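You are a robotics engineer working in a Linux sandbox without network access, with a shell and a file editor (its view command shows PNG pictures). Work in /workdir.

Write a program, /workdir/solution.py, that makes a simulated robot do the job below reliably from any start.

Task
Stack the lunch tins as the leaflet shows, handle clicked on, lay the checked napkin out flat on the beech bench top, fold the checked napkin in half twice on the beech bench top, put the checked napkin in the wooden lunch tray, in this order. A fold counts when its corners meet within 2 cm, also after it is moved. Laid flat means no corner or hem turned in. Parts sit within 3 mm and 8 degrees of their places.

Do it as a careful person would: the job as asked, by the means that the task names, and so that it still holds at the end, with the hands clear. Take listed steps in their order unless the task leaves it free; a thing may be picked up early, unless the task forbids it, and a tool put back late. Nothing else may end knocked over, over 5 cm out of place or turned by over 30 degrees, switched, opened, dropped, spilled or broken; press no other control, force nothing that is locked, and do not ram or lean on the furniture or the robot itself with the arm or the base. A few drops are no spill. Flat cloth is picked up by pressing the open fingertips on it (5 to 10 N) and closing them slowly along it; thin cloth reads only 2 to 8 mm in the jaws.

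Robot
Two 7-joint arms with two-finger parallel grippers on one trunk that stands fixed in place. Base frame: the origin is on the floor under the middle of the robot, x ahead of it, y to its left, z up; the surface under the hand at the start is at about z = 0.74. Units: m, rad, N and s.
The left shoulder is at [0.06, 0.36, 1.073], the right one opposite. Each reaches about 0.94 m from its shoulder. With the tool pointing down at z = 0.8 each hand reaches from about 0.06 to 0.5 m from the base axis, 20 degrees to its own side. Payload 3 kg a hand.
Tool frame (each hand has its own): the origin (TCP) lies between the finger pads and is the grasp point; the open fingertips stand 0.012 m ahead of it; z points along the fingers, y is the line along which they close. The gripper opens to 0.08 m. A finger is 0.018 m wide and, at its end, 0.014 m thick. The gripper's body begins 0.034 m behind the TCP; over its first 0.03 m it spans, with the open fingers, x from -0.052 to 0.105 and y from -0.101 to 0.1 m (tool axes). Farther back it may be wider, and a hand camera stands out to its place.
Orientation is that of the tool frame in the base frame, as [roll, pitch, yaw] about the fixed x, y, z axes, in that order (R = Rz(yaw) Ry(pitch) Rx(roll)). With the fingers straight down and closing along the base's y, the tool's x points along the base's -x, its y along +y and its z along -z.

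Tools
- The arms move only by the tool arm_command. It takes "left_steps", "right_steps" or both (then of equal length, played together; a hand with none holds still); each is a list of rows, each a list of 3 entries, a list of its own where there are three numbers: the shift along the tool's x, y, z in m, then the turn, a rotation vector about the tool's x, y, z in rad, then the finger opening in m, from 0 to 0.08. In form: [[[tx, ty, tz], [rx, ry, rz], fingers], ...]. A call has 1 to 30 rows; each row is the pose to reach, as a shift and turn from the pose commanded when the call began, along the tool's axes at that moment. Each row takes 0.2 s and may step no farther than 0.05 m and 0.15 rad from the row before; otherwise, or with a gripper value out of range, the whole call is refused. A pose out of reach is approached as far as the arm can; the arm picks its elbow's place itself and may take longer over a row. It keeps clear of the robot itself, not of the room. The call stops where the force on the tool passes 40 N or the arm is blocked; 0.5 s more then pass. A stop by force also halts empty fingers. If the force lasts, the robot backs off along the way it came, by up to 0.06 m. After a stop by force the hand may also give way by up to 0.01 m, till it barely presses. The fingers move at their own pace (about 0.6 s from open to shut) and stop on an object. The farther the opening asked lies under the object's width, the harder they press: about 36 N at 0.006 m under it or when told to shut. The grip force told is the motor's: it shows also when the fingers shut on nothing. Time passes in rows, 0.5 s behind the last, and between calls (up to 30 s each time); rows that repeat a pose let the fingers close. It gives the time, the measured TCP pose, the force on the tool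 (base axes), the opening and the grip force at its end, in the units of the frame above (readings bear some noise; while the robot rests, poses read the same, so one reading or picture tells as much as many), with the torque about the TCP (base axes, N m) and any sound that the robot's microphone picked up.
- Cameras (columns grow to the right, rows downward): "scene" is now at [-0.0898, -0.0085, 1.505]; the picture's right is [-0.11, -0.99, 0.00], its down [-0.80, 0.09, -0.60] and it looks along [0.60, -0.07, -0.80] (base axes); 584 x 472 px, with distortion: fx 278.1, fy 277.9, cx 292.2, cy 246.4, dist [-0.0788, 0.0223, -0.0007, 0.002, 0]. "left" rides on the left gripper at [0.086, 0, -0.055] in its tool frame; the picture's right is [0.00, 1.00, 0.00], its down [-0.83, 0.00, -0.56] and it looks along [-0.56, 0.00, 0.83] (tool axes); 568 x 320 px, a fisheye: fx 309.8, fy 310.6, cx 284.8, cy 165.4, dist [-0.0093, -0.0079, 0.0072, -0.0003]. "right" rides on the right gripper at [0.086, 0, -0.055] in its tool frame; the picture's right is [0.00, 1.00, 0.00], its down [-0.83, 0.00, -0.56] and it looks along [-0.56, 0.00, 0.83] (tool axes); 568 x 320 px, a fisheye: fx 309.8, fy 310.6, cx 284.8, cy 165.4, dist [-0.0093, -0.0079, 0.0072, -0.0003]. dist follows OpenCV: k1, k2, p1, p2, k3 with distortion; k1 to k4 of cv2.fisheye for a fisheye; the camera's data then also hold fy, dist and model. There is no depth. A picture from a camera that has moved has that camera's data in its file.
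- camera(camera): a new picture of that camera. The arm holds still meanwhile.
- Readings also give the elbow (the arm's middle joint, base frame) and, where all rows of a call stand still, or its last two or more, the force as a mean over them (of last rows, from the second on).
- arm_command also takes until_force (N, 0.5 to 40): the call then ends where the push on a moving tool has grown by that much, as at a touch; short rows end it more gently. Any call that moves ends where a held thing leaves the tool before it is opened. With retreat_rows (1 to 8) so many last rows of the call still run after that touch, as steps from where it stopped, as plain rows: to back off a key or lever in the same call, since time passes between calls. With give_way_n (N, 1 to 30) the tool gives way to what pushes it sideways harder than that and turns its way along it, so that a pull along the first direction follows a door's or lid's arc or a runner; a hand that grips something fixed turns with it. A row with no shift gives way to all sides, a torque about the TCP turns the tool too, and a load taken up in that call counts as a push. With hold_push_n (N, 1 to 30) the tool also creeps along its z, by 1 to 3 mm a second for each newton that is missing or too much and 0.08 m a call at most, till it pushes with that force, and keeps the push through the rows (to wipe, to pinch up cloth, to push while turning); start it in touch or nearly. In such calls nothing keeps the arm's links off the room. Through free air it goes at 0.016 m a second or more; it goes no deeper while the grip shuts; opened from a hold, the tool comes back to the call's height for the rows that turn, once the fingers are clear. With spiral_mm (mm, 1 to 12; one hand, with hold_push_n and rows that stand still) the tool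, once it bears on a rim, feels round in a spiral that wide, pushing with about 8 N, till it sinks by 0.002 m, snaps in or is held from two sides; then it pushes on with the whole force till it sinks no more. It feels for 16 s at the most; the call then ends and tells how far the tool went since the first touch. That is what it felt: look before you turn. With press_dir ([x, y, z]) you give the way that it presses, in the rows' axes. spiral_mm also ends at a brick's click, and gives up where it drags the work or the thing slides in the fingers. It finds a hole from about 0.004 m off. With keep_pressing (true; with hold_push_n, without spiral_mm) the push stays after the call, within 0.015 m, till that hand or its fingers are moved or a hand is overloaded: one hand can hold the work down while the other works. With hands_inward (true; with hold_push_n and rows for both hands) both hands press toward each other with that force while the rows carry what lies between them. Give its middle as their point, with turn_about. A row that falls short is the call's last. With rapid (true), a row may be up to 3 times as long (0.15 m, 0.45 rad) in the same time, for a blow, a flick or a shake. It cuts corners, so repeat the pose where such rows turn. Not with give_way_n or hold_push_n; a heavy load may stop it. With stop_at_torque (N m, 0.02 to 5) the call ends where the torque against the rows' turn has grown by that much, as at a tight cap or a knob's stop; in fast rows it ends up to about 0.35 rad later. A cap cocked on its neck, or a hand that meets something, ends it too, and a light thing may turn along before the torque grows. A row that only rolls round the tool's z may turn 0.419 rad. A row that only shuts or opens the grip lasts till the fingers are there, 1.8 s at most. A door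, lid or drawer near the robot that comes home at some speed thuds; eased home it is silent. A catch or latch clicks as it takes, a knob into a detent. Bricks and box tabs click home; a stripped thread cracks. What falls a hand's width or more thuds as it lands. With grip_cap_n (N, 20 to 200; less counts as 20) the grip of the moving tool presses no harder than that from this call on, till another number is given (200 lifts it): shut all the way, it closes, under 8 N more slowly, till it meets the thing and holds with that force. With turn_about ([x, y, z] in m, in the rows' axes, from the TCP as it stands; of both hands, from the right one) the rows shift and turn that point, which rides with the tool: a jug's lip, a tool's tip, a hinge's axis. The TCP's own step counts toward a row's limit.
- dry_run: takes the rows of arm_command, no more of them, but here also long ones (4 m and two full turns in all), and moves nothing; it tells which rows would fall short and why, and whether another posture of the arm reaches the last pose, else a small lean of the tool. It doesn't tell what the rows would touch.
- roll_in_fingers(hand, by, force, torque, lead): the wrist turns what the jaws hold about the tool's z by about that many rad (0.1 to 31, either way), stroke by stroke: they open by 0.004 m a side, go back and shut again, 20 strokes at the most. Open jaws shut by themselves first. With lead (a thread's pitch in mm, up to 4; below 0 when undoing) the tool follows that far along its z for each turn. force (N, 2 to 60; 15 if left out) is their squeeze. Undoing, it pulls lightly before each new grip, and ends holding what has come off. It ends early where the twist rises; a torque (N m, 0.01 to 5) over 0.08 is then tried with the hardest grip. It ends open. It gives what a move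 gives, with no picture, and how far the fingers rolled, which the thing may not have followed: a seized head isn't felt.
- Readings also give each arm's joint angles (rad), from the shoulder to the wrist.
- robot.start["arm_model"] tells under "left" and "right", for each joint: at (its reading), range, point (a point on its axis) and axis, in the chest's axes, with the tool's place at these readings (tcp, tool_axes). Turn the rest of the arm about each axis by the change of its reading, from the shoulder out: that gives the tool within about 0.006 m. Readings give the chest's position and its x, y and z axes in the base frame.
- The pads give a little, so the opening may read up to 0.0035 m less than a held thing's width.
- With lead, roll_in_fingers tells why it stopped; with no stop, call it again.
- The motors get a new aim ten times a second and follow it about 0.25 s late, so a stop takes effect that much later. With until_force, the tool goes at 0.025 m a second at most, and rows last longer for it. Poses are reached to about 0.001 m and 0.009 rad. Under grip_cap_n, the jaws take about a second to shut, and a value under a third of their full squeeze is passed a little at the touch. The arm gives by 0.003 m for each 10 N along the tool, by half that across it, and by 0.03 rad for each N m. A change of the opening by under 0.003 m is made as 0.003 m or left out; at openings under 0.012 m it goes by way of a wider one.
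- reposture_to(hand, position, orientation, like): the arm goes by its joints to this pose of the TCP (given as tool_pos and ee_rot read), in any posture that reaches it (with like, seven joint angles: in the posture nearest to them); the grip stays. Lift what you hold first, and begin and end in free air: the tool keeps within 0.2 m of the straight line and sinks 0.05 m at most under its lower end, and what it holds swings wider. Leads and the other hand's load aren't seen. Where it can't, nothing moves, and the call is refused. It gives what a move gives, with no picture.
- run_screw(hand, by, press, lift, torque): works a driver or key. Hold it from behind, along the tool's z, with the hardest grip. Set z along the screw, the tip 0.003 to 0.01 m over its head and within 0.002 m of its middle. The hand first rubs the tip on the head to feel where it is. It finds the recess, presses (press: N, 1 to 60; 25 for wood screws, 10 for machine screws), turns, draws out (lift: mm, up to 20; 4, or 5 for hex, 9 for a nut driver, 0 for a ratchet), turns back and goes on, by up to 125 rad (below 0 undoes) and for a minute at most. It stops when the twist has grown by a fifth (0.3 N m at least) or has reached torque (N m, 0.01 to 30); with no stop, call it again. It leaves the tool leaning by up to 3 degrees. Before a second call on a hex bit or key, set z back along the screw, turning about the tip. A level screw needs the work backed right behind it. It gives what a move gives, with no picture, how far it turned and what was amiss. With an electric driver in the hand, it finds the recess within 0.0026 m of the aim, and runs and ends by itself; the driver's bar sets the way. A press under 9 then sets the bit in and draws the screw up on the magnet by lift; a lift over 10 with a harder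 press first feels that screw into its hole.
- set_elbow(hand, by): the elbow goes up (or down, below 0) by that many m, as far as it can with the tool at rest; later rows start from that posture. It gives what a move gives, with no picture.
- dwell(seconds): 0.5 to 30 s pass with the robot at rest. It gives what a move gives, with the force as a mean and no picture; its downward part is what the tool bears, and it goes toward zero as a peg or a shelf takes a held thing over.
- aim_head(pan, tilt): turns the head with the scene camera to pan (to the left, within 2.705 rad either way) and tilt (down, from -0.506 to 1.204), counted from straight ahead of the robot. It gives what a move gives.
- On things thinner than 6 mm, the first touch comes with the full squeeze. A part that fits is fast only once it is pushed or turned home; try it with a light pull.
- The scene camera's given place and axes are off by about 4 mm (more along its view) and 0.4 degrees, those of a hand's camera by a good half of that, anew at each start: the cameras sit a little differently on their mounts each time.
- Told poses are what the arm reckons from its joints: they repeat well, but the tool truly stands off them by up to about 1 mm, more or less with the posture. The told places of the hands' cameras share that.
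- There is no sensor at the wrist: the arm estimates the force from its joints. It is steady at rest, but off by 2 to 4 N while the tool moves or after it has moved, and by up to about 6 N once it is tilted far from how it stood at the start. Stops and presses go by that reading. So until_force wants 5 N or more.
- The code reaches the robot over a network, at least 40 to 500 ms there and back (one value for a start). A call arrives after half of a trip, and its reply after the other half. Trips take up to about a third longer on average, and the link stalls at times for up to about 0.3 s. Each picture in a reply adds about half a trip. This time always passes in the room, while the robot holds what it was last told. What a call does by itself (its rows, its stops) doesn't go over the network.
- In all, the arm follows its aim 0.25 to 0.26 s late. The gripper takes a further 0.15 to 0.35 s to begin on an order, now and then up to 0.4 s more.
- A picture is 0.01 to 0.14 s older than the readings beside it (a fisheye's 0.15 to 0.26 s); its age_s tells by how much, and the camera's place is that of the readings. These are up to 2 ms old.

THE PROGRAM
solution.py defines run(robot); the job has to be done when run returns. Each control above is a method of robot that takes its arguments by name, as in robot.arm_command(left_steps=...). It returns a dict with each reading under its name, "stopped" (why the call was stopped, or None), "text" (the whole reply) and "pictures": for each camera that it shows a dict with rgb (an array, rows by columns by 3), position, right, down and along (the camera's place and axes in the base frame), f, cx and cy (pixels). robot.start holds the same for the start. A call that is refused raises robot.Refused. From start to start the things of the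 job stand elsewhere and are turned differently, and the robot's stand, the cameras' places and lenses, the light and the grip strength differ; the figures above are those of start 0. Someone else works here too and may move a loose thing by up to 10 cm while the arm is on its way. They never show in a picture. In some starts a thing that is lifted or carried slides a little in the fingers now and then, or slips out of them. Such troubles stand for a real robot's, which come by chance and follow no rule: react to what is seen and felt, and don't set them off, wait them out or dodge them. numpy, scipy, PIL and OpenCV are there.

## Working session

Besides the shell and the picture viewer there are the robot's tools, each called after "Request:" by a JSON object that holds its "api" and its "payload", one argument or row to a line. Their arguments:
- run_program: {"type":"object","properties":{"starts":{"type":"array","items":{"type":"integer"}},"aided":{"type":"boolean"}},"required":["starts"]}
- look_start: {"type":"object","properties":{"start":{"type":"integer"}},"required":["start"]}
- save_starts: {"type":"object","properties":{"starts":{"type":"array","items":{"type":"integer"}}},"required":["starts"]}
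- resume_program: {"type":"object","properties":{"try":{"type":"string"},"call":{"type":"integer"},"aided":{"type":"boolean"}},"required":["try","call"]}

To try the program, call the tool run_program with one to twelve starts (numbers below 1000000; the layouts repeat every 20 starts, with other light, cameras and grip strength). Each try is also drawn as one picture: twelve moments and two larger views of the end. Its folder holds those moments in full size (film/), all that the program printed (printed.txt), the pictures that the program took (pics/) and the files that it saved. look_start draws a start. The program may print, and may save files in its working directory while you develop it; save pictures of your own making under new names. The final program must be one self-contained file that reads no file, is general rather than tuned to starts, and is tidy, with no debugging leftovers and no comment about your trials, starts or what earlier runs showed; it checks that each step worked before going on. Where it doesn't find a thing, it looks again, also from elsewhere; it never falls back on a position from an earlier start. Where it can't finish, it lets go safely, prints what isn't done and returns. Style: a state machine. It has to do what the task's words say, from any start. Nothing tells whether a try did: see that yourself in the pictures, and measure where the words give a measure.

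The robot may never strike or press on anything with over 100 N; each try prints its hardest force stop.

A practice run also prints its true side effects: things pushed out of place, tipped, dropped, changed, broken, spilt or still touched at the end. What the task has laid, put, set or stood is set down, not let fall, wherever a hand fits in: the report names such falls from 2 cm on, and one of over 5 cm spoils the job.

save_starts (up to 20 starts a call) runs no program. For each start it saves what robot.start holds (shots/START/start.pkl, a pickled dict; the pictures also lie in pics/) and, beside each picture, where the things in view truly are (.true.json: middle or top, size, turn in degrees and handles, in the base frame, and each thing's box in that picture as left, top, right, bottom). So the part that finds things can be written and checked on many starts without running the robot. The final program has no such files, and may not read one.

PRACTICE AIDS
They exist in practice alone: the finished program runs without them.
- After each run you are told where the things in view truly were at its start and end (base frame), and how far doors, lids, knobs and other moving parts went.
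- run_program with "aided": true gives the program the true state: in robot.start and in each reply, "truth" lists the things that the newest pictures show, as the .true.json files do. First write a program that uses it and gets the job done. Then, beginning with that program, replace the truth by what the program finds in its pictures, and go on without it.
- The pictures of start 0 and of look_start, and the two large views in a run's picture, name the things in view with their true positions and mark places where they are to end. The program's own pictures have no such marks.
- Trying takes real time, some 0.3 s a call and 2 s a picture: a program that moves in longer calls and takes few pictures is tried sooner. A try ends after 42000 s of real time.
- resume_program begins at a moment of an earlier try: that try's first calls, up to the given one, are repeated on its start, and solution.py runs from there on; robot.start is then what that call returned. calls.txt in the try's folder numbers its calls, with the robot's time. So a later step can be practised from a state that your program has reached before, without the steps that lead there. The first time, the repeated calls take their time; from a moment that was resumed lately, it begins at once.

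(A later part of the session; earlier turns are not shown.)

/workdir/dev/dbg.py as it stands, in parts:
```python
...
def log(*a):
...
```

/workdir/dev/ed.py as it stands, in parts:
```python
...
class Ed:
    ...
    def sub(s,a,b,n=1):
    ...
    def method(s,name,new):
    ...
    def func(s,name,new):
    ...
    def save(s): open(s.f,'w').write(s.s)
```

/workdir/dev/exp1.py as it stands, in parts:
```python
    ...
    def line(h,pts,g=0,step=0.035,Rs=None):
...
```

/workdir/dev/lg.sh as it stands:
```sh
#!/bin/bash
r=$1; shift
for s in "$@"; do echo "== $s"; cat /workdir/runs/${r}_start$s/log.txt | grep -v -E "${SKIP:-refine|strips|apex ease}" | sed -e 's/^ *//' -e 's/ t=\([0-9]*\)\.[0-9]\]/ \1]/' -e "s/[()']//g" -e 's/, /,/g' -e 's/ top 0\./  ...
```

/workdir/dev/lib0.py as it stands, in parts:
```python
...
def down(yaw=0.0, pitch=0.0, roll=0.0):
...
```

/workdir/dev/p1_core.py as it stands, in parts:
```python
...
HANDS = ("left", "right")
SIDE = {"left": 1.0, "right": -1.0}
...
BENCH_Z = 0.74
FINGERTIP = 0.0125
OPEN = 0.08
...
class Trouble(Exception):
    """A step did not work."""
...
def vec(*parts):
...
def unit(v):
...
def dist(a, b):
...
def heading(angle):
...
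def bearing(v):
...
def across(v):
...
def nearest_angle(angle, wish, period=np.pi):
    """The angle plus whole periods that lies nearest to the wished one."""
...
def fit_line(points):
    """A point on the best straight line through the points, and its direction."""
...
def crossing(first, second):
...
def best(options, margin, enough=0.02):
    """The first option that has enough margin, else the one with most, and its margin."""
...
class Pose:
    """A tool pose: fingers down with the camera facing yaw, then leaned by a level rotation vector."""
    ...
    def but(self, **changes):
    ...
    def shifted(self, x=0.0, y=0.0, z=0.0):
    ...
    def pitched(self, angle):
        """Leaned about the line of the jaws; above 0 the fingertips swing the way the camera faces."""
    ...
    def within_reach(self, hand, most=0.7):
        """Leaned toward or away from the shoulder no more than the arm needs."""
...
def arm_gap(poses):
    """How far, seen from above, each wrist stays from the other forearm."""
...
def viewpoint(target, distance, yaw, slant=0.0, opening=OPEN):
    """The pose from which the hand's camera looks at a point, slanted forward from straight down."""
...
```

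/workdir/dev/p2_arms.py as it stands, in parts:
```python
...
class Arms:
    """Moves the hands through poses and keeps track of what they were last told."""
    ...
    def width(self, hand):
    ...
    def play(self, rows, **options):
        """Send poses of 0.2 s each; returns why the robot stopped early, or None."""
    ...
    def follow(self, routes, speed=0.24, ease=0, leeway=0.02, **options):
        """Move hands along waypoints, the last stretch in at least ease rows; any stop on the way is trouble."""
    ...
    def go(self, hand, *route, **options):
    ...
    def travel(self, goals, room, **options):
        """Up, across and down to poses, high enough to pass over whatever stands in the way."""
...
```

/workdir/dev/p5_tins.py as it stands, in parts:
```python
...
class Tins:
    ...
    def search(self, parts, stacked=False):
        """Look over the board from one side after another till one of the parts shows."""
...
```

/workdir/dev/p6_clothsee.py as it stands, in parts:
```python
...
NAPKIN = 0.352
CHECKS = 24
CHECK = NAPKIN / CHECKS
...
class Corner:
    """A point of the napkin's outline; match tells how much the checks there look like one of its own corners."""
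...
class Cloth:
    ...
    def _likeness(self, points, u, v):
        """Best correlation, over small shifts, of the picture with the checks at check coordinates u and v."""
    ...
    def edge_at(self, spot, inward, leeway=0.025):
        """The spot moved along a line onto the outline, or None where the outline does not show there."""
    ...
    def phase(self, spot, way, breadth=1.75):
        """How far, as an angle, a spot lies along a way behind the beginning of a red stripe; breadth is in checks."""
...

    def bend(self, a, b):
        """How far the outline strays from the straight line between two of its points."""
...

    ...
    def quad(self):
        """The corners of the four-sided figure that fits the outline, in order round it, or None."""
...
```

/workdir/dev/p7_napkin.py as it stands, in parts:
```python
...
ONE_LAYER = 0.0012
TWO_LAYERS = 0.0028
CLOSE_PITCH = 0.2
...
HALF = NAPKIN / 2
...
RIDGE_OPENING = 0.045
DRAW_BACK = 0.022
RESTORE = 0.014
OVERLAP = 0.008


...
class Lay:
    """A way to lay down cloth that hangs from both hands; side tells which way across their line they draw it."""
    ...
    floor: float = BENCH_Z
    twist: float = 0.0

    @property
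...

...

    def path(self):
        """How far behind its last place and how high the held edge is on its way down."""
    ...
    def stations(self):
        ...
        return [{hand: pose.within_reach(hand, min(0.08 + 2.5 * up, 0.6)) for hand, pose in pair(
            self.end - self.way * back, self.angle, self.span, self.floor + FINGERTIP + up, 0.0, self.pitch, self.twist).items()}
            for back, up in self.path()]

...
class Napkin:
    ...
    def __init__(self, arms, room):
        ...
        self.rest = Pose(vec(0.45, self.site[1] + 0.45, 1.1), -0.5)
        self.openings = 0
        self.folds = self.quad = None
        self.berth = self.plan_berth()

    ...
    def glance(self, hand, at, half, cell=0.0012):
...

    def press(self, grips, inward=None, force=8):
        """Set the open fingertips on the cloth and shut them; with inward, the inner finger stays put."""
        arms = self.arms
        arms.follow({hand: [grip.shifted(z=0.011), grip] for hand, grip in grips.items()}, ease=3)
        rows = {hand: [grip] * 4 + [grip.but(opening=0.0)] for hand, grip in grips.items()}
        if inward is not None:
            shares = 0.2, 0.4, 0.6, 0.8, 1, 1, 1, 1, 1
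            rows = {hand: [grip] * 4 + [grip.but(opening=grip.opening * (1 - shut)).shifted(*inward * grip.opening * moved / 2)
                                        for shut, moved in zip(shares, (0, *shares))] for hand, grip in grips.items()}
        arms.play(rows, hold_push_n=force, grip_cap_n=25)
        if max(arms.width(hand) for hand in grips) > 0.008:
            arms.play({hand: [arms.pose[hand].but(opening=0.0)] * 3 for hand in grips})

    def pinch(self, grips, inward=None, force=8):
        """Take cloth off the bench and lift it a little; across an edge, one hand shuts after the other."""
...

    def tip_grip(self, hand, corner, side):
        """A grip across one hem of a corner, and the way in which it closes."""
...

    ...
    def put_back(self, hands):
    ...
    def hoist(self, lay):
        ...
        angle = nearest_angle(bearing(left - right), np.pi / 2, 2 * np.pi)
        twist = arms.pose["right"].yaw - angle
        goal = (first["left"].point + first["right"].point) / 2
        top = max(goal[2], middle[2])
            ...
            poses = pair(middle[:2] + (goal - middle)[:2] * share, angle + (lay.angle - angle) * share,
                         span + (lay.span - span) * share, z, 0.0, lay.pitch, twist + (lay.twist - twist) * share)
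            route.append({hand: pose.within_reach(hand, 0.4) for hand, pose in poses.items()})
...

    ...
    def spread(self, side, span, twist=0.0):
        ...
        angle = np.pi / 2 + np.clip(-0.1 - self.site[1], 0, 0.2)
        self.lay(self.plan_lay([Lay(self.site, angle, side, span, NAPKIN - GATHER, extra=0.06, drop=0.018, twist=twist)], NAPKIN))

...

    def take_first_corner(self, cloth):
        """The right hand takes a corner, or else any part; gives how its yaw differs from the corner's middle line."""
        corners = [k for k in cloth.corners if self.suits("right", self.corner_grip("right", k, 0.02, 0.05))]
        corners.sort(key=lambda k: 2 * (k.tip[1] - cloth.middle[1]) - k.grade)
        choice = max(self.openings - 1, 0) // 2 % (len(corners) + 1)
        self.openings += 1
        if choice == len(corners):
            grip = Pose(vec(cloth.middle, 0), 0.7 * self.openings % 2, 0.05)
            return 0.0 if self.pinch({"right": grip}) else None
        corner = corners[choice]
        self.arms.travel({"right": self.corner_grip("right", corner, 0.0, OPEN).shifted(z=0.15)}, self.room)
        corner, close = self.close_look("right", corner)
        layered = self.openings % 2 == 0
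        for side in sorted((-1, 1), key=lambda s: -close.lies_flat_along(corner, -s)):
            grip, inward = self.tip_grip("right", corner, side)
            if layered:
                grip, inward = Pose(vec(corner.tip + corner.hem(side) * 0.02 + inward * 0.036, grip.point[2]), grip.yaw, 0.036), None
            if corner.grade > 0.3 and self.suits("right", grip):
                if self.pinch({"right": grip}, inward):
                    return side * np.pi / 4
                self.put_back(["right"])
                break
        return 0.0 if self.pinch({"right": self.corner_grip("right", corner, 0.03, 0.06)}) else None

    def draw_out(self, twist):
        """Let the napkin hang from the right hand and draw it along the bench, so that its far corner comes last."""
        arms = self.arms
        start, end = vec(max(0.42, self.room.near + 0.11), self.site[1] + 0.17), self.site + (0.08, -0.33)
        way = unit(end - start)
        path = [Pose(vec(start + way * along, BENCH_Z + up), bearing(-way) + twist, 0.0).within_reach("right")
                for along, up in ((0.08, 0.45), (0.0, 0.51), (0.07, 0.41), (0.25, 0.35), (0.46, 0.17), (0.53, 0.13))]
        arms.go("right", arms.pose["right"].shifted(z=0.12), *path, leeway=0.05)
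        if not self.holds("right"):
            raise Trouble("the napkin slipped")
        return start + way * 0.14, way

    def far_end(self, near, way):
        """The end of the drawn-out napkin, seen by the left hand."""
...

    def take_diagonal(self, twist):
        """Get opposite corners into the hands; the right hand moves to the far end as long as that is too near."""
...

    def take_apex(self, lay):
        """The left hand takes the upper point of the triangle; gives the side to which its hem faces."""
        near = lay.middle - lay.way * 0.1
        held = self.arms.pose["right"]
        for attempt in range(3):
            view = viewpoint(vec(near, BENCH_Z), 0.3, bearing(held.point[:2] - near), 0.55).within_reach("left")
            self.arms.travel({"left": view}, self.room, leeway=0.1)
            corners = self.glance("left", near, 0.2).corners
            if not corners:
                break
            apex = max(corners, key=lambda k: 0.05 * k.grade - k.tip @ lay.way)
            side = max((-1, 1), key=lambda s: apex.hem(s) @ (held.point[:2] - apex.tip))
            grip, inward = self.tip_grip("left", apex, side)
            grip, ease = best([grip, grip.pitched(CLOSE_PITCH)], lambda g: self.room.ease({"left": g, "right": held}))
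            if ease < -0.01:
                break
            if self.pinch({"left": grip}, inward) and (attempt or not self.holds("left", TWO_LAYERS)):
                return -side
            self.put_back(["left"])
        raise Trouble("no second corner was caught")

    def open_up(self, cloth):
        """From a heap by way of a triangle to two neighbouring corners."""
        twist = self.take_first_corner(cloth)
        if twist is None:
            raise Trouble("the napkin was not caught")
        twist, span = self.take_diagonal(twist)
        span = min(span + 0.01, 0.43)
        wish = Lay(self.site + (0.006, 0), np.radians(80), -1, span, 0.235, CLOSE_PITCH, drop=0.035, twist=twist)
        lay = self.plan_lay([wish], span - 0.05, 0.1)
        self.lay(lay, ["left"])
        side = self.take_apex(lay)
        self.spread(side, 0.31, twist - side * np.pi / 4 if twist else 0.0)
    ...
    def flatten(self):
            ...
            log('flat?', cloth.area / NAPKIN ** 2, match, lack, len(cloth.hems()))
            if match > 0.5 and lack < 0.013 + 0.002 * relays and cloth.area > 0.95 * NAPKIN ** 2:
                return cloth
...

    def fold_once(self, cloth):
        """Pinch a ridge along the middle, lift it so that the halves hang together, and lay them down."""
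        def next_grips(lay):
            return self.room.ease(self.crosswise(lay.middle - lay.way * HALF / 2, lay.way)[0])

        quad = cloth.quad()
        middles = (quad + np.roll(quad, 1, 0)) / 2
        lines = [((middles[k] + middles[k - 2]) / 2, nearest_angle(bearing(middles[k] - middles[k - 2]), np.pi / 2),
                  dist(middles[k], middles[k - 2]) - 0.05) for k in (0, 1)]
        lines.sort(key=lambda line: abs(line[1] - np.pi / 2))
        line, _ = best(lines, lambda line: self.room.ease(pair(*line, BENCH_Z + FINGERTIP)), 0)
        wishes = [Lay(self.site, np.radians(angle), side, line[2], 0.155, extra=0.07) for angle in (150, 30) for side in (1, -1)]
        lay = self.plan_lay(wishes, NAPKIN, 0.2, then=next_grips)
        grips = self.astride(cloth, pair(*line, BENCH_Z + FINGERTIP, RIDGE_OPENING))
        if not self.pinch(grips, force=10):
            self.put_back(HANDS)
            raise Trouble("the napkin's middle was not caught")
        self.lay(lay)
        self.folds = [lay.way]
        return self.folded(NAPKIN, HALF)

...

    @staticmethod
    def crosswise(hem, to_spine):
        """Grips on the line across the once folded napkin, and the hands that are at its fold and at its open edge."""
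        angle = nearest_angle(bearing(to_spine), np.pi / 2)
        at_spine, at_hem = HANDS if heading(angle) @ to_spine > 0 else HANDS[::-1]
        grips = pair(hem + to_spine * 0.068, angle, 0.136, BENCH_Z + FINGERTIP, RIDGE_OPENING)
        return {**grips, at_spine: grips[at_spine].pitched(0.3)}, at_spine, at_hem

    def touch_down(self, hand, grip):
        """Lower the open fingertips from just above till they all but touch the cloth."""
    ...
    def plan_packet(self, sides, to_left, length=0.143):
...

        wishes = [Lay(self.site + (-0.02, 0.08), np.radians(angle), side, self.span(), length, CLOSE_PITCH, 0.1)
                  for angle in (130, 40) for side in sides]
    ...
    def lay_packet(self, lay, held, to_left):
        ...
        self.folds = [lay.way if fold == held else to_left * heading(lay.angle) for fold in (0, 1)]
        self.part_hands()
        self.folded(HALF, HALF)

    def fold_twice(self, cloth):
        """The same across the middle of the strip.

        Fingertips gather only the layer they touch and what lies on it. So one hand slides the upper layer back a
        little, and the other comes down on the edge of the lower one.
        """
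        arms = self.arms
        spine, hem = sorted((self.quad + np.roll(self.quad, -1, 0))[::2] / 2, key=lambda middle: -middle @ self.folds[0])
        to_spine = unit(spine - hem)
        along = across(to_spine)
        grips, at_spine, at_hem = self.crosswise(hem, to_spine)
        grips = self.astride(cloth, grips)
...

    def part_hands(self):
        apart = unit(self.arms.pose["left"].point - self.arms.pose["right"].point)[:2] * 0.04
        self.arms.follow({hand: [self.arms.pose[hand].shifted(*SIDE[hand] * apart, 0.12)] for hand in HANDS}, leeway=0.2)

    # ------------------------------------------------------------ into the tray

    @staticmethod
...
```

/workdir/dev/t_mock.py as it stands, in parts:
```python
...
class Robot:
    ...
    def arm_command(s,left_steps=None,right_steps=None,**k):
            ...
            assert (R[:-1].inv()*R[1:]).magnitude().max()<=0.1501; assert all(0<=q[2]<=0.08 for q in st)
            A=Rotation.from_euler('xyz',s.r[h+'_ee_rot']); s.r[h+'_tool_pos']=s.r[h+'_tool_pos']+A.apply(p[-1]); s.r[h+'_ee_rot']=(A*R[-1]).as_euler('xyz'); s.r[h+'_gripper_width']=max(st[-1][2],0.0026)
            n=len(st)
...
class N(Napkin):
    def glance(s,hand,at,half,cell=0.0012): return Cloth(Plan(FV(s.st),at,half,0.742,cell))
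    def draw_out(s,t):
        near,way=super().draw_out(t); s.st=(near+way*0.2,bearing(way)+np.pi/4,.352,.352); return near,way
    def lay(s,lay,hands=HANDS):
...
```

```bash
cd /workdir/dev; cat > t_moved.py <<'E'
import sys,glob,pickle,numpy as np
for d in sys.argv[1:]:
    last={}
    print(d)
    for f in sorted(glob.glob('../runs/%s/*.pkl'%d)):
        r=pickle.load(open(f,'rb'))
        for t in r.get('truth',[]):
            n=t['name']
            if 'napkin' in n or 'centre' not in t: continue
            c=np.array(t['centre'][:2])
            if n in last and np.linalg.norm(c-last[n][0])>0.004: print('  ',n,last[n][1],f.split('/')[-1],np.round(last[n][0],3),np.round(c-last[n][0],3))
            last[n]=(c,f.split('/')[-1])
E
python3 t_moved.py 029_start8 029_start1 029_start12 029_start17| grep -v tray; cd ..; W=130 dev/lg.sh 029 8 | sed -n 1,200p | grep -v -E "press|border" | tail -42
```

```text
029_start8
   green lunch carrier 005_search.pkl 007_survey.pkl [0.478 0.193] [0.027 0.043]
   wooden urn handle 062_pinched.pkl 062_pinched.pkl [ 0.5   -0.207] [0.    0.075]
   wooden urn handle 062_pinched.pkl 078_pinched.pkl [ 0.5   -0.132] [ 0.    -0.075]
   wooden urn handle 078_pinched.pkl 078_pinched.pkl [ 0.5   -0.207] [0.    0.075]
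   wooden urn handle 153_pinched.pkl 153_pinched.pkl [ 0.5   -0.132] [ 0.    -0.075]
029_start1
   green lunch carrier 146_hung.pkl 152_folded.pkl [0.41 0.26] [0.001 0.013]
029_start12
   wooden urn handle 081_pinched.pkl 081_pinched.pkl [ 0.5   -0.082] [ 0.    -0.075]
   wooden urn handle 097_pinched.pkl 097_pinched.pkl [ 0.5   -0.157] [0.    0.075]
   wooden urn handle 097_pinched.pkl 119_pinched.pkl [ 0.5   -0.082] [ 0.    -0.075]
   wooden urn handle 119_pinched.pkl 119_pinched.pkl [ 0.5   -0.157] [0.    0.075]
029_start17
   wooden urn handle 075_pinched.pkl 075_pinched.pkl [ 0.5   -0.082] [ 0.    -0.075]
   wooden urn handle 091_pinched.pkl 091_pinched.pkl [ 0.5   -0.157] [0.    0.075]
## fold_once 133.4
plan [0.572,-0.1655] 144.2704 1 0.0325
[56 138] astride open 0.97 ^754 [[748,-335,0],[408,-329,0],[407,12,7],[751,18,11]]
[62 148] pinched open 0.88 ^758 [[730,-335,0],[421,-331,0],[430,19,5],[733,18,11]]
[65 154] hoist open 0.10 ^934 [[811,-120,17],[810,-120,20],[516,63,18],[524,84,19]] P3,22
[70 166] folded open 0.50 ^757 [[764,-184,3],[766,-192,5],[481,19,0],[477,21,11]] P8,11
folded [-5,0,3,0] 1.0017
## fold_twice 166.8
[72 171] astride open 0.50 ^757 [[764,-184,3],[766,-192,5],[481,19,0],[477,21,11]] P8,11
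[78 183] pinched open 0.46 ^759 [[747,-168,1],[753,-187,15],[484,10,0],[495,6,13]] P17,24
plan [0.502,-0.0355] 40.0 1 0.0202
[81 189] hoist open 0.14 ^921 [[680,-137,6],[622,-235,14],[570,-111,11],[663,-125,2]] P21,94
[82 189] hung open 0.14 ^921 [[682,-138,6],[622,-235,14],[570,-111,11],[664,-126,2]] P22,95
[83 189] hung open 0.14 ^921 [[680,-137,6],[622,-235,14],[570,-111,11],[664,-126,2]] P19,95
[89 205] folded open 0.32 ^779 [[632,-47,0],[586,-173,10],[561,-86,0],[624,-60,0]] P15,68
folded [17,19,25,74] 1.2723
TROUBLE the fold is not neat []
## park_tray 216.9
## flatten 218.1
[96 221] flatten open 0.32 ^779 [[632,-47,0],[586,-173,10],[561,-86,0],[624,-60,0]] P15,68
flat? 0.3142 0.0 0.352 0
[98 225] close_look open 0.32 ^779 [[632,-47,0],[586,-173,10],[561,-86,0],[624,-60,0]] P15,68
[106 249] far_end open 0.49 ^868 [[571,-333,0],[655,-502,92],[613,-280,0],[457,-113,0]] P67,209
span 0.4049
plan [0.598,-0.1655] 85.7296 -1 0.0205
[117 275] take_apex open 0.44 ^787 [[503,-193,4],[684,-393,7],[482,-176,0],[747,41,5]] P27,269
plan [0.572,-0.1455] 93.7538 1 0.0216
[128 303] flatten open 0.61 ^781 [[598,-113,14],[413,-309,1],[404,1,3],[751,-58,6]]
flat? 0.6202 0.0 0.352 1
[130 310] close_look open 0.61 ^781 [[598,-113,14],[413,-309,1],[404,1,3],[751,-58,6]]
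plan [0.612,-0.1655] 93.7538 -1.0 0.0228
[145 348] flatten open 0.96 ^758 [[448,-359,0],[431,-10,10],[750,3,0],[790,-330,10]]
flat? 0.983 0.6982 0.0106 4
## fold_once 348.2
plan [0.572,-0.1655] 144.2704 1 0.0318
[147 353] astride open 0.96 ^758 [[448,-359,0],[431,-10,10],[750,3,0],[790,-330,10]]
[153 363] pinched open 0.88 ^759 [[472,-359,0],[451,-9,9],[752,10,0],[775,-339,10]]
[156 369] hoist open 0.09 ^934 [[803,-128,20],[515,61,22],[516,68,19],[808,-120,18]] P7,9
[161 383] folded open 0.51 ^757 [[760,-186,0],[471,6,14],[477,19,12],[764,-182,10]] P11,14
folded [-3,0,5,2] 1.0173
## fold_twice 383.2
[163 388] astride open 0.51 ^757 [[760,-186,0],[471,6,14],[477,19,12],[764,-182,10]] P11,14
```

```bash
cd /workdir; python3 - <<'E'
import re,glob
for run in ('028','029'):
  for f in sorted(glob.glob('runs/%s_start*/log.txt'%run)):
    out=[];ctx=''
    for l in open(f):
        m=re.search(r'\] (\w+) open ([\d.]+)',l)
        if m: ctx=m.group(1)
        if 'press' in l and ctx in('take_apex','far_end','close_look'):
            w=re.findall(r"\('(\w)', ([\d.-]+), ([\d.-]+), (-?\d+)\)",l)
            out.append(ctx[0]+':'+','.join('%s%s/%s'%x[:3] for x in w))
        m=re.search(r'flat\? ([\d.]+)',l)
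        if m: out.append('[%.2f]'%float(m.group(1)))
    if out: print(f.split('/')[1][:3]+f.split('start')[1][:2],' '.join(out)[:420])
E
```

```text
02810 [0.19] c:r1.8/13.6 f:l1.8/13.3 t:l1.8/14.0 [0.98] c:r2.5/14.2 c:l1.8/13.9 [0.28] c:r11.5/14.0 c:r11.9/13.8 f:l1.8/12.1 t:l2.5/13.6 [0.42] c:r2.5/12.5 f:r2.2/12.2 f:r2.9/13.5
02811 [0.20] c:r0.0/14.0 c:r2.0/13.3 f:l2.0/13.6 [0.35] c:r0.0/14.0 c:r2.3/13.5 f:l2.3/13.4 [0.45] c:r2.0/13.3 f:l2.3/13.5 [0.34] c:r2.0/13.8 f:l2.7/13.4 t:l12.5/13.4 t:l2.0/13.4 [0.98]
02812 [0.16] c:r2.5/14.9 f:r2.2/13.6 f:r2.2/13.8 f:l2.2/13.1 t:l2.1/12.9 [0.97] c:r2.2/14.7 c:l1.5/13.1 [0.27] c:r0.0/15.7 c:r2.7/15.5 f:r3.1/13.7 [0.18]
02816 [0.18] c:r1.9/13.2 f:l2.2/13.6 t:l2.2/13.6 [0.93] c:r37.5/13.2 c:l2.2/14.1 [0.97] c:r1.9/13.2 c:l1.9/13.5 [0.83] c:r1.9/13.4 f:l2.4/13.9 t:l2.7/14.0 [0.49] c:r5.4/16.4 f:l1.9/12.2 t:l5.4/16.7
02818 [0.19] c:r2.0/13.5 f:l2.0/13.5 t:l1.4/15.5 [0.99] c:r1.9/13.7 c:l1.9/13.6 [0.99] c:r1.9/13.5 c:l2.0/13.4 [0.99] c:r1.9/13.5 c:l2.0/13.4 [1.00] c:r2.0/13.2 c:l2.0/13.4 [1.00] c:r2.6/15.1 c:l1.9/15.0
0283/ [0.19] c:r2.0/13.5 f:l2.0/13.6 t:l2.0/14.3 [0.97] c:r2.0/13.2 c:l2.0/13.5 [0.98] c:r2.0/14.3 c:l2.0/14.1 c:r3.1/14.8 c:l3.4/17.3
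0286/ [0.20] c:r2.1/13.1 f:l2.3/13.9 t:l1.8/14.0 [0.99] c:r2.1/15.0 c:l1.8/15.5 [0.23] c:r2.1/13.7 f:l2.3/13.8 t:l2.1/14.3 [0.82] c:r2.1/12.7 f:l13.8/13.8 t:l1.8/14.2
0288/ [0.20] c:r2.0/13.6 f:l2.0/13.4 t:l1.8/13.4 [0.95] c:r2.0/13.2 c:l0.0/13.5 [0.94] c:r12.7/13.2 c:l1.8/13.4 [0.98] c:r2.0/13.3 c:l1.8/13.3 [0.36] c:r2.0/13.2 f:l2.5/13.6 t:l2.2/13.9
0290/ [0.19] c:r3.8/17.4 f:r2.2/12.9 f:l2.2/14.0 t:l2.2/14.4 [0.98] [0.33] c:r0.6/14.1 c:r2.2/13.3 f:l2.2/14.2 t:l2.6/15.8 [0.27] c:r2.9/14.8 f:r2.9/12.7 f:l11.8/12.8 t:l8.3/14.3
0291/ [0.21] c:r1.8/14.0 f:l1.8/12.2 t:l9.6/16.0 [0.74] c:r2.2/14.4 c:l1.8/13.4 [0.88] c:r1.6/14.0 c:l0.0/13.5 [0.87] c:r1.6/13.9 c:l0.0/13.5 [0.85] c:r2.0/13.8 c:l2.0/13.4 [1.04] [0.35] c:r1.6/14.4 f:l13.2/12.2 [0.21] c:r5.6/21.9
02910 [0.19] c:r2.2/13.4 f:l2.5/13.1 t:l1.8/13.8 [0.98] [0.34] c:r1.8/14.1 f:l2.2/13.4 t:l1.8/13.3 [0.89] c:r2.2/13.2 f:l2.2/13.6 t:l2.2/13.6 [0.94] c:r1.8/13.9 f:l2.5/13.3 t:l2.9/13.7 t:l12.2/14.1 [0.71]
02911 [0.20] c:r0.0/13.6 c:r2.0/13.5 f:l2.0/13.5 t:l4.3/14.8 [0.95] c:r2.0/13.6 f:l2.3/13.6 t:l2.0/13.5 [0.97] c:r2.3/13.3 f:l2.0/13.4 t:l1.6/13.5 [1.01] [0.34] c:r1.6/14.2 f:l2.0/14.0
02912 [0.16] c:r2.5/15.0 f:r10.9/15.1 f:r2.0/14.4 f:l2.2/12.9 t:l1.8/13.0 [0.97] c:r2.2/16.7 c:l5.0/15.0 [0.19] c:r2.1/15.7 f:r2.1/15.1 f:r2.2/13.7 f:l2.2/12.9 t:l2.1/14.2
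02916 [0.18] c:r13.2/13.2 f:l2.2/13.6 t:l2.7/14.3 [0.44] c:r13.2/12.0 f:r2.2/13.2 f:l2.2/13.6 t:l2.2/13.5 [0.91] c:r7.0/16.2 c:l2.4/13.8 [0.91] c:r2.2/13.3 c:l1.4/13.7 [0.94] c:r1.6/13.2 c:l1.9/13.5 [0.94] c:r2.2/13.5 c:l1.9/13.5 [1.02]
02917 [0.20] c:r1.9/13.8 f:l1.6/12.5 t:l1.8/13.9 [0.98] c:r2.1/13.1 c:l1.6/13.5 [1.00] [0.17] c:r3.7/16.3 [0.13] c:r13.7/14.6 [0.13] c:r5.4/14.9 [0.16] c:r3.6/14.6 f:r2.5/15.1
0292/ [0.19] c:r1.5/14.8 f:r4.2/13.3 f:r3.0/14.5 [0.19] [0.20] c:r8.0/17.0 [0.15] c:r7.6/18.5 [0.18] c:r9.9/14.4 f:r2.3/13.5 f:l11.0/17.5 t:l2.3/14.2 [0.46] [0.46] [0.46]
0293/ [0.19] c:r2.0/13.5 f:l2.0/13.5 t:l3.7/14.2 t:l4.4/14.2 [0.43] c:r0.0/12.1 [0.43] c:r2.4/13.3 f:l2.0/12.4 t:l2.0/14.2 [0.81] c:r2.0/13.4 c:l1.7/13.6 [0.97] c:r2.0/13.2 c:l1.7/13.6 [0.97] c:r2.0/13.7 f:r9.5/13.2
0295/ [0.20] c:r1.8/13.7 f:l2.1/13.4 t:l1.9/13.8 [0.99] [0.33] c:r1.4/14.2 f:r2.4/14.7 f:l2.2/13.4 t:l1.9/13.7 [0.46] c:r1.8/14.0 f:l11.0/12.0 t:l1.9/14.1 [0.50] c:r1.6/14.3
0296/ [0.20] c:r2.1/12.9 f:l2.1/13.7 t:l2.1/14.5 [0.98] [0.33] c:r11.4/13.8 f:l2.1/12.7 t:l2.1/14.3 [0.95] c:r2.1/12.9 c:l2.1/13.8 [0.98] c:r1.8/12.9 c:l1.8/13.8 [0.95] c:r11.7/12.8 c:l2.3/13.7 [1.00]
0298/ [0.20] c:r2.0/13.8 f:l2.2/13.4 t:l1.8/13.6 [0.98] [0.31] c:r2.0/13.5 f:l2.0/13.7 t:l1.8/13.9 [0.62] c:r2.0/13.2 c:l2.0/13.4 [0.98]
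```

```bash
cd /workdir; for s in 0 1 5 6 8 10 11 12 16 17; do echo "== $s"; grep -B1 -E "^folded|flat\? (0\.9[5-9]|1)" runs/029_start$s/log.txt | grep -v '^--' | sed -e 's/^ *//' -e 's/ top 0\.[0-9]*//' | paste - - | grep -v -E "open 0.[23]" | cut -c1-190; done
```

```text
== 0
[62 t=140.5] flatten open 0.97 [[727,-364,0],[712,-12,4],[361,-41,0],[378,-383,12]]	flat? 0.9789 0.8621 0.0061 4
[78 t=170.9] folded open 0.51 [[760,-148,0],[454,28,0],[457,21,0],[763,-154,0]] P6,7	folded [-2, 1, 1, -1] 1.0069
== 1
[117 t=240.1] flatten open 1.00 [[764,-251,0],[704,88,12],[365,44,0],[421,-303,0]]	flat? 1.0357 0.9808 0.0091 4
[133 t=267.5] folded open 0.51 [[762,-124,0],[472,63,12],[453,64,0],[755,-121,0]] P7,22	folded [5, 2, 11, 2] 1.0433
== 5
[50 t=110.9] flatten open 0.98 [[766,-352,0],[427,-364,0],[400,-27,11],[743,-1,0]]	flat? 0.9911 0.9333 0.0094 4
[66 t=140.4] folded open 0.51 [[754,-224,2],[741,-207,9],[466,6,0],[481,2,0]] P15,22	folded [6, -6, 8, 3] 1.0078
== 6
[50 t=105.9] flatten open 0.97 [[751,-264,0],[400,-256,0],[406,79,13],[747,82,14]]	flat? 0.9769 0.8295 0.0098 4
[66 t=133.8] folded open 0.51 [[668,-235,0],[665,-234,0],[365,-64,14],[361,-60,2]] P3,13	folded [0, -1, 0, 2] 1.0097
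[142 t=286.3] flatten open 0.98 [[734,96,6],[730,-238,0],[388,-250,0],[389,97,5]]	flat? 0.9829 0.25 0.0104 4
[159 t=320.9] flatten open 0.94 [[738,110,0],[716,-235,0],[401,-244,4],[392,97,4]]	flat? 0.9532 -0.0934 0.0157 4
[177 t=359.8] flatten open 0.97 [[738,120,0],[746,-224,0],[399,-238,0],[413,105,5]]	flat? 0.9969 0.8866 0.0172 4
[193 t=389.2] folded open 0.52 [[452,104,1],[759,-66,1],[764,-71,2],[459,102,0]] P7,7	folded [6, 0, 5, 2] 1.029
== 8
[54 t=133.4] flatten open 0.97 [[748,-335,0],[408,-329,0],[407,12,7],[751,18,11]]	flat? 0.9758 0.6488 0.0074 4
[70 t=166.8] folded open 0.50 [[764,-184,3],[766,-192,5],[481,19,0],[477,21,11]] P8,11	folded [-5, 0, 3, 0] 1.0017
[145 t=348.2] flatten open 0.96 [[448,-359,0],[431,-10,10],[750,3,0],[790,-330,10]]	flat? 0.983 0.6982 0.0106 4
[161 t=383.2] folded open 0.51 [[760,-186,0],[471,6,14],[477,19,12],[764,-182,10]] P11,14	folded [-3, 0, 5, 2] 1.0173
== 10
[50 t=103.0] flatten open 0.97 [[795,-280,4],[451,-293,0],[431,34,15],[777,70,0]]	flat? 0.9826 0.7796 0.0103 4
[66 t=128.5] folded open 0.50 [[759,-118,2],[761,-124,2],[455,43,0],[453,53,1]] P6,10	folded [0, 2, 4, -8] 0.9931
== 11
[58 t=130.5] flatten open 0.93 [[701,-424,0],[395,-357,0],[433,-19,0],[732,-107,0]]	flat? 0.9513 0.0351 0.0291 0
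[91 t=209.2] flatten open 0.95 [[389,-346,0],[399,-41,8],[741,-26,1],[732,-372,12]]	flat? 0.975 0.0484 0.0169 3
[124 t=287.1] flatten open 0.98 [[410,-35,6],[753,-50,7],[735,-399,4],[396,-371,10]]	flat? 1.0054 0.9088 0.0105 4
[140 t=314.6] folded open 0.51 [[452,6,0],[486,31,8],[754,-188,23],[743,-186,0]] P25,42	folded [6, 2, 11, 0] 1.0395
== 12
[73 t=165.1] flatten open 0.97 [[757,-317,0],[409,-327,22],[397,12,6],[748,36,1]]	flat? 0.9685 0.668 0.0055 4
[89 t=193.8] folded open 0.51 [[770,-145,1],[771,-153,0],[466,22,0],[461,28,0]] P7,8	folded [-11, 0, 0, -1] 0.9856
== 16
[164 t=341.2] flatten open 0.99 [[414,-405,10],[375,-65,0],[723,-21,0],[761,-370,12]]	flat? 1.0219 0.9144 0.0079 4
[180 t=371.6] folded open 0.52 [[765,-252,0],[496,-29,4],[477,-28,0],[761,-235,14]] P19,22	folded [5, -3, 21, 6] 1.0455
== 17
[50 t=114.7] flatten open 0.96 [[378,-31,0],[422,-356,0],[764,-336,0],[729,16,0]]	flat? 0.9754 0.3793 0.0126 2
[67 t=154.8] flatten open 0.99 [[431,-365,0],[776,-317,0],[723,32,0],[382,-28,0]]	flat? 1.0017 0.9413 0.0104 4
[83 t=185.9] folded open 0.51 [[765,-165,0],[766,-164,0],[459,12,0],[460,-6,6]] P1,19	folded [0, 1, 4, 0] 1.0168
```

```bash
cd /workdir/dev; cat > /tmp/a.py <<'E'
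import sys; sys.path.insert(0,'/workdir/dev')
from tl import *
for f in sorted(glob.glob('/workdir/runs/032_start10/01[136]*.pkl')):
    v,r=load(f); q=r['readings']
    class R: start=q
    a=Arms(R); P=a.pose
    print(f[-22:],{h:(np.round(p.point,3).tolist(),round(p.yaw,2),np.round(p.lean,2).tolist()) for h,p in P.items()},round(dist(P['left'].point,P['right'].point),3),round(arm_gap(P),3),q['left_elbow'],q['right_elbow'])
E
python3 /tmp/a.py; grep -n "near the other" -r /workdir/runs/*/log.txt /workdir/runs/*/printed.txt | cut -c1-170 | head; sed -n 10,14p /workdir/runs/032_start10/calls.txt | cut -c1-300
```

```text
t10/011_fold_twice.pkl {'left': ([0.609, -0.046, 0.754], -2.07, [0.0, -0.0]), 'right': ([0.534, -0.168, 0.756], 1.06, [0.27, -0.15])} 0.143 0.066 [0.3119, 0.206, 1.2121] [0.2971, -0.3339, 1.296]
t10/013_fold_twice.pkl {'left': ([0.609, -0.046, 0.754], -2.07, [0.0, -0.0]), 'right': ([0.535, -0.166, 0.756], 1.06, [0.26, -0.15])} 0.141 0.064 [0.3119, 0.206, 1.2121] [0.2971, -0.332, 1.296]
t10/016_fold_twice.pkl {'left': ([0.608, -0.045, 0.788], -2.07, [0.01, -0.0]), 'right': ([0.536, -0.165, 0.79], 1.06, [0.27, -0.15])} 0.139 0.063 [0.3029, 0.2129, 1.2341] [0.2718, -0.3311, 1.32]
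/workdir/runs/017_start3/log.txt:1:   [3 t=8.9] stopped in row 9 (left hand): the arm was blocked (arm near the other arm); the commanded 
/workdir/runs/023_start17/log.txt:43:   [79 t=186.7] stopped in row 3 (left hand): the arm was blocked (arm near the other arm); the commanded 
/workdir/runs/023_start17/log.txt:44:TROUBLE stopped in row 3 (left hand): the arm was blocked (arm near the other arm); the commanded pose is no []
/workdir/runs/032_start10/log.txt:13:   [12 t=144.6] stopped in row 8 (left hand): the arm was blocked (arm near the other arm); the commanded 
/workdir/runs/007_start18/printed.txt:33:  stop stopped in row 11 (left hand): the arm was blocked (arm near the other arm); the commanded pose is now the measured one
10 21.4 s camera
11 25.5 s arm_command
12 26.4 s arm_command
13 27.7 s arm_command
14 28.9 s arm_command
```

```bash
cd /workdir/dev; cp p7_napkin.py old_p7_v4b.py; cat > /tmp/e.py <<'E'
import sys; sys.path.insert(0,'/workdir/dev')
from ed import Ed
e=Ed('p1_core.py')
e.func('pair','''
def pair(middle, angle, span, z, opening=0.0, pitch=0.0, twists=(0.0, 0.0)):
    """Poses of both hands on a line that runs from right to left at an angle, cameras outward but for the twists."""
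    poses = {}
    for hand, yaw, twist in zip(HANDS, (angle - np.pi, angle), twists):
        pose = Pose(vec(middle + SIDE[hand] * heading(angle) * span / 2, z), yaw, opening).pitched(pitch)
        poses[hand] = pose.but(yaw=yaw + twist)
    return poses
''').save()

e=Ed('p6_clothsee.py')
e.sub('''    def bend(self, a, b):''','''    def halfway(self, a, b):
        """The point between two points of the outline that has as many checks before it as behind it."""
        points = np.linspace(a + unit(b - a) * 2 * CHECK, b - unit(b - a) * 2 * CHECK, 81)
        count = np.unwrap([self.phase(point, unit(b - a)) for point in points])
        if abs((count[-1] - count[0]) / np.pi + 4 - CHECKS) > 1.6:
            return (a + b) / 2
        return points[np.argmin(abs(count - (count[0] + count[-1]) / 2))]

    def bend(self, a, b):''').save()

e=Ed('p7_napkin.py')
e.sub('TWO_LAYERS = 0.0028','TWO_LAYERS = 0.00235')
e.sub('''DRAW_BACK = 0.022
RESTORE = 0.014
OVERLAP = 0.008
''','''RIDGE_SPAN = NAPKIN - 0.053
''')
e.sub('    twist: float = 0.0\n','    twists: tuple = (0.0, 0.0)\n')
e.sub('0.0, self.pitch, self.twist).items()}','0.0, self.pitch, self.twists).items()}')
e.sub('        self.openings = 0\n','')
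e.method('press','''
    def press(self, grips, inward=None, force=8):
        """Set the open fingertips on the cloth and shut them; with inward, the inner finger stays put."""
        arms = self.arms
        arms.follow({hand: [grip.shifted(z=0.011), grip] for hand, grip in grips.items()}, ease=3)
        rows = {hand: [grip] * 4 + [grip.but(opening=0.0)] for hand, grip in grips.items()}
        if inward is not None:
            shares = 0.2, 0.4, 0.6, 0.8, 1, 1, 1, 1, 1
            rows = {hand: [grip] * 4 + [grip.but(opening=grip.opening * (1 - shut)).shifted(*inward * grip.opening * moved / 2)
                                        for shut, moved in zip(shares, (0, *shares))] for hand, grip in grips.items()}
        arms.play(rows, hold_push_n=force, grip_cap_n=25)
        if max(arms.width(hand) for hand in grips) > 0.005:
            arms.play({hand: [arms.pose[hand].but(opening=0.0)] * 3 for hand in grips}, hold_push_n=force)
''')
e.method('tip_grip','''
    def tip_grip(self, hand, corner, side, upper=False):
        """A grip across one hem of a corner and the way it closes; for the upper layer alone, a leaned one beside it."""
        hem = corner.hem(side)
        inward = -side * across(hem)
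        grip = self.hem_grip(hand, corner.tip + hem * 0.016, inward, bearing(hem))
        if upper:
            return Pose(grip.point + vec(hem * 0.006 + inward * 0.023, 0), grip.yaw, 0.036).pitched(CLOSE_PITCH), None
        return grip, inward

    def take_one_layer(self, hand, grip, inward):
        if self.pinch({hand: grip}, inward) and (inward is None or not self.holds(hand, TWO_LAYERS)):
            return True
        self.put_back([hand])
        return False
''')
e.sub('''        twist = arms.pose["right"].yaw - angle
''','''        twists = vec(arms.pose["left"].yaw + np.pi, arms.pose["right"].yaw) - angle
''')
e.sub('lay.pitch, twist + (lay.twist - twist) * share)','lay.pitch, twists + (lay.twists - twists) * share)')
e.sub('drop=0.018, twist=twist)], NAPKIN))','drop=0.018, twists=(0, twist))], NAPKIN))')
e.method('take_first_corner','''
    def take_first_corner(self, cloth):
        """The right hand takes a corner, or else any part; gives how its yaw differs from the corner's middle line."""
        corners = [k for k in cloth.corners if self.suits("right", self.corner_grip("right", k, 0.02, 0.05))]
        corners.sort(key=lambda k: 1.5 * k.tip[1] - k.grade)
        for corner, upper in product(corners[:2], (False, True)):
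            self.arms.travel({"right": self.corner_grip("right", corner, 0.0, OPEN).shifted(z=0.15)}, self.room)
            corner, close = self.close_look("right", corner)
            grips = [(*self.tip_grip("right", corner, side, upper), side * np.pi / 4)
                     for side in close.sides(corner) if corner.grade > 0.3]
            grips.append((self.corner_grip("right", corner, 0.035, 0.055).pitched(CLOSE_PITCH), None, 0.0))
            grip, inward, twist = next((entry for entry in grips if self.suits("right", entry[0])), (None,) * 3)
            if grip and self.take_one_layer("right", grip, inward):
                return twist
        for yaw in (0.0, 0.8, 1.6):
            grip = Pose(vec(self.look().middle, BENCH_Z + FINGERTIP), yaw, 0.05).pitched(CLOSE_PITCH)
            if self.suits("right", grip) and self.take_one_layer("right", grip, None):
                return 0.0
        raise Trouble("the napkin was not caught")

    def trail(self, twist, *steps):
        """The right hand carries the hanging napkin through places along and above the trail."""
        path = [Pose(vec(self.trail_start + self.trail_way * along, BENCH_Z + up), bearing(-self.trail_way) + twist, 0.0)
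                for along, up in steps]
        self.arms.go("right", *(pose.within_reach("right") for pose in path), leeway=0.05)
        if not self.holds("right"):
            raise Trouble("the napkin slipped")
''')
e.sub('''        self.folds = self.quad = None
''','''        self.trail_start = vec(max(0.42, room.near + 0.11), self.site[1] + 0.17)
        self.trail_way = unit(self.site + (0.08, -0.33) - self.trail_start)
        self.folds = self.quad = None
''')
e.method('draw_out','''
    def draw_out(self, twist):
        """Let the napkin hang from the right hand and draw it along the bench, so that its far corner comes last."""
        self.arms.go("right", self.arms.pose["right"].shifted(z=0.12), leeway=0.05)
        self.trail(twist, (0.08, 0.45), (0.0, 0.51), (0.07, 0.41), (0.25, 0.35), (0.46, 0.17), (0.53, 0.13))

    def draw_back(self, twist):
        """Lay it down the other way, so that the right hand can take the corner that comes last."""
        self.arms.travel({"left": self.rest}, self.room, leeway=0.2)
        self.trail(twist, (0.45, 0.36), (0.33, 0.34), (0.15, 0.14), (0.05, 0.06))
        self.release(["right"])
        self.last_seen = self.site
''')
e.method('far_end','')
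e.method('take_diagonal','''
    def take_far_end(self, least):
        """The left hand takes the trailing corner if that is far enough from the right one; gives its twist, or None."""
        way, held = self.trail_way, self.arms.pose["right"]
        near = self.trail_start + way * 0.14
        view = viewpoint(vec(near, BENCH_Z), 0.34, bearing(way), 0.45).within_reach("left")
        for attempt in range(3):
            self.arms.travel({"left": view}, self.room, leeway=0.1)
            cloth = self.glance("left", near, 0.24)
            if not len(cloth.outline):
                break
            tip = cloth.outline[np.argmin(cloth.outline @ way)]
            ends = [k for k in cloth.corners if (k.tip - tip) @ way < 0.025 and k.inward @ way > 0.5]
            end = max(ends, key=lambda k: k.grade, default=Corner(tip, way, np.pi / 2, 0))
            scoop = self.corner_grip("left", end, 0.03 + 0.003 * attempt, 0.065)
            grips = [(*self.tip_grip("left", end, side), side * np.pi / 4)
                     for side in cloth.sides(end) if end.grade > 0.5 and not attempt] + [(scoop, None, 0.0)]
            (grip, inward, twist), ease = best(grips, lambda entry: self.room.ease({"left": entry[0], "right": held}), 0)
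            log('  span', dist(scoop.point, held.point), end.grade, twist)
            if dist(scoop.point, held.point) < least or ease < -0.01:
                break
            if self.pinch({"left": grip}, inward):
                return twist
            self.release(["left"])
        return None

    def take_diagonal(self, cloth):
        """Get opposite corners into the hands; gives the twists of both."""
        for least in (0.38, 0.38, 0.35, 0.3):
            twist = self.take_first_corner(cloth)
            self.draw_out(twist)
            left_twist = self.take_far_end(least)
            if left_twist is not None:
                return left_twist, twist
            self.draw_back(twist)
            cloth = self.look()
        raise Trouble("no opposite corners were caught")
''')
e.method('take_apex','''
    def take_apex(self, lay):
        """The left hand takes the upper point of the triangle; gives the side to which its hem faces."""
        near = lay.middle - lay.way * 0.1
        held = self.arms.pose["right"]
        view = viewpoint(vec(near, BENCH_Z), 0.3, bearing(held.point[:2] - near), 0.55).within_reach("left")
        for upper in (False, True, False, True):
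            self.arms.travel({"left": view}, self.room, leeway=0.1)
            corners = self.glance("left", near, 0.2).corners
            if not corners:
                break
            apex = max(corners, key=lambda k: 0.05 * k.grade - k.tip @ lay.way)
            side = max((-1, 1), key=lambda s: apex.hem(s) @ (held.point[:2] - apex.tip))
            grip, inward = self.tip_grip("left", apex, side, upper)
            grip, ease = best([grip, grip.pitched(0.1 if upper else CLOSE_PITCH)],
                              lambda g: self.room.ease({"left": g, "right": held}))
            if ease < -0.01:
                break
            if self.take_one_layer("left", grip, inward):
                return -side
        raise Trouble("no second corner was caught")
''')
e.method('open_up','''
    def open_up(self, cloth):
        """From a heap by way of a triangle to two neighbouring corners."""
        twists = self.take_diagonal(cloth)
        span = min(self.span() + 0.01, 0.435)
        wish = Lay(self.site + (0.006, 0), np.radians(80), -1, span, 0.235, CLOSE_PITCH, drop=0.035, twists=twists)
        lay = self.plan_lay([wish], span - 0.05, 0.1)
        self.lay(lay, ["left"])
        side = self.take_apex(lay)
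        self.spread(side, 0.31, twists[1] - side * np.pi / 4 if twists[1] else 0.0)
''')
e.sub('lack < 0.013 + 0.002 * relays','lack < 0.013 + 0.001 * relays')
e.method('fold_once','''
    def fold_once(self, cloth):
        """Pinch a ridge along the middle, lift it so that the halves hang together, and lay them down."""
        def ridge(quad):
            depths = np.array([0.03, NAPKIN - 0.03]) / NAPKIN
            a, b = (cloth.halfway(*(quad[:2] + (quad[:1:-1] - quad[:2]) * depth)) for depth in depths)
            a, b = (crossing((a, unit(b - a)), fit_line(hem)) for hem in (quad[:2], quad[2:]))
            return pair((a + b) / 2, nearest_angle(bearing(b - a), np.pi / 2), dist(a, b) - 0.05, BENCH_Z + FINGERTIP, RIDGE_OPENING)

        def next_grips(lay):
            return self.room.ease(self.crosswise(lay.middle - lay.way * HALF / 2, lay.way))

        ridges = sorted((ridge(np.roll(cloth.quad(), k, 0)) for k in (0, 1)), key=lambda grips: -np.sin(grips["right"].yaw))
        wishes = [Lay(self.site, np.radians(angle), side, RIDGE_SPAN, 0.155, extra=0.07) for angle in (150, 30) for side in (1, -1)]
        lay = self.plan_lay(wishes, NAPKIN, 0.2, then=next_grips)
        self.take_ridge(cloth, best(ridges, self.room.ease, 0)[0])
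        self.lay(lay)
        self.folds = [lay.way]
        return self.folded(NAPKIN, HALF)
''')
e.method('astride','''
    def take_ridge(self, cloth, grips):
        """Pinch the cloth at the grips, moved after a close look onto the nearest border between its checks."""
        along = unit(grips["left"].point - grips["right"].point)[:2]
        way = across(along)
        self.arms.travel({hand: grip.shifted(*SIDE[hand] * along * 0.01, 0.1) for hand, grip in grips.items()}, self.room)
        spots = {hand: grip.point[:2] - SIDE[hand] * along * 0.025 for hand, grip in grips.items()}
        border = nearest_angle(0, np.angle(sum(np.exp(1j * cloth.phase(spot, way)) for spot in spots.values())))
        moved = {}
        for hand, spot in spots.items():
            close = self.glance(hand, spot, 0.07, 0.0008)
            if close.edge_at(grips[hand].point[:2], -SIDE[hand] * along, 0.045) is None:
                raise Trouble("the napkin is no longer where it was")
            beyond = nearest_angle(close.phase(spot, way) - border, 0, 2 * np.pi)
            log('  border', hand, nearest_angle(cloth.phase(spot, way) - border, 0, 2 * np.pi) / np.pi * CHECK * 1000, beyond / np.pi * CHECK * 1000, (close.edge_at(grips[hand].point[:2], -SIDE[hand] * along, 0.045) - grips[hand].point[:2]) @ along * SIDE[hand] * 1000)
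            moved[hand] = grips[hand].shifted(*-way * CHECK * beyond / np.pi)
        if not self.pinch(moved, force=10):
            self.put_back(HANDS)
            raise Trouble("the napkin's middle was not caught")
''')
e.method('crosswise','''
    @staticmethod
    def crosswise(hem, to_spine):
        """Grips across the once folded napkin; the hand at its open edge stands upright, so that it gathers both layers."""
        angle = nearest_angle(bearing(to_spine), np.pi / 2)
        at_spine = "left" if heading(angle) @ to_spine > 0 else "right"
        grips = pair(hem + to_spine * 0.0845, angle, 0.147, BENCH_Z + FINGERTIP, RIDGE_OPENING)
        return {**grips, at_spine: grips[at_spine].pitched(0.3)}
''')
e.method('touch_down','')
e.method('wipe','')
e.method('fold_twice','''
    def fold_twice(self, cloth):
        """The same across the middle of the strip."""
        spine, hem = sorted((self.quad[:2], self.quad[:1:-1]), key=lambda edge: -edge.mean(0) @ self.folds[0])
        to_hem = across(unit(spine[1] - spine[0]))
        to_hem *= -np.sign(to_hem @ self.folds[0])
        middle = cloth.halfway(*(0.8 * spine + 0.2 * hem))
        self.take_ridge(cloth, self.crosswise(crossing((middle, to_hem), fit_line(hem)), -to_hem))
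        to_left = self.hands_along(-to_hem)
        self.lay_packet(self.plan_packet((-1, 1), to_left, 0.153), 1, to_left)
''')
e.sub('side, self.span(), length, CLOSE_PITCH, 0.1)','side, self.span(), length, CLOSE_PITCH, 0.1)')
e.method('part_hands','''
    def part_hands(self):
        apart = unit(self.arms.pose["left"].point - self.arms.pose["right"].point)[:2] * 0.04
        raised = {hand: self.arms.pose[hand].shifted(z=0.1) for hand in HANDS}
        self.arms.follow({hand: [pose, pose.shifted(*SIDE[hand] * apart, 0.02)] for hand, pose in raised.items()}, leeway=0.2)
''')
e.save()
e=Ed('p6_clothsee.py')
e.method('lies_flat_along','''
    def sides(self, corner):
        """A corner's hems, first the one across which the cloth lies flatter."""
        u, v = np.mgrid[0.25:3.5:0.5, 0.25:2:0.5].reshape(2, -1)
        strips = {side: np.outer(u, corner.hem(-side)) + side * np.outer(v, across(corner.hem(-side))) for side in (-1, 1)}
        return sorted(strips, key=lambda side: -self._likeness(corner.tip + CHECK * strips[side], u, v).max())
''').save()
E
python3 /tmp/e.py && sed -i 's/def draw_out(s,t):/def draw_out(s,t):/; s/near,way=super().draw_out(t); s.st=(near+way\*0.2,bearing(way)+np.pi\/4,.352,.352); return near,way/super().draw_out(t); s.st=(s.trail_start+s.trail_way*0.34,bearing(s.trail_way)+np.pi\/4,.352,.352)/; s/max(st\[-1\]\[2\],0.0026)/max(st[-1][2],0.002)/' t_mock.py && python3 t_mock.py 10 v
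```

```text
  berth [0.485, -0.295] 0.2 0.012
flat? 0.233 0.0 0.352 0
  span 0.424 0.977 0.785
  plan [0.511, -0.1] 85.73 -1 0.019
  plan [0.605, -0.12] 91.146 1 0.02
flat? 0.985 0.993 0.011 4
  plan [0.605, -0.12] 91.146 1.0 0.02
  plan [0.565, -0.12] 144.27 1 0.023
  border left 1.403 0.912 25.539
  border right 1.167 0.79 27.931
folded [-3, -3, -2, -2] 0.983
  border left 0.787 0.396 13.257
  border right 0.737 0.371 15.237
  plan [0.495, 0.035] 130.0 -1 0.021
folded [-4, -4, -2, -2] 0.968
  plan [0.52, -0.015] 125.703 -1.0 0.021
folded [-4, -4, -2, -2] 0.97
  plan [0.495, -0.015] 40.0 1.0 0.02
folded [-2, -2, -4, -4] 0.968
folded [-3, -3, -4, -4] 0.966
folded [-4, -4, -2, -3] 0.967
10 ok 69 247 cpu 8
```

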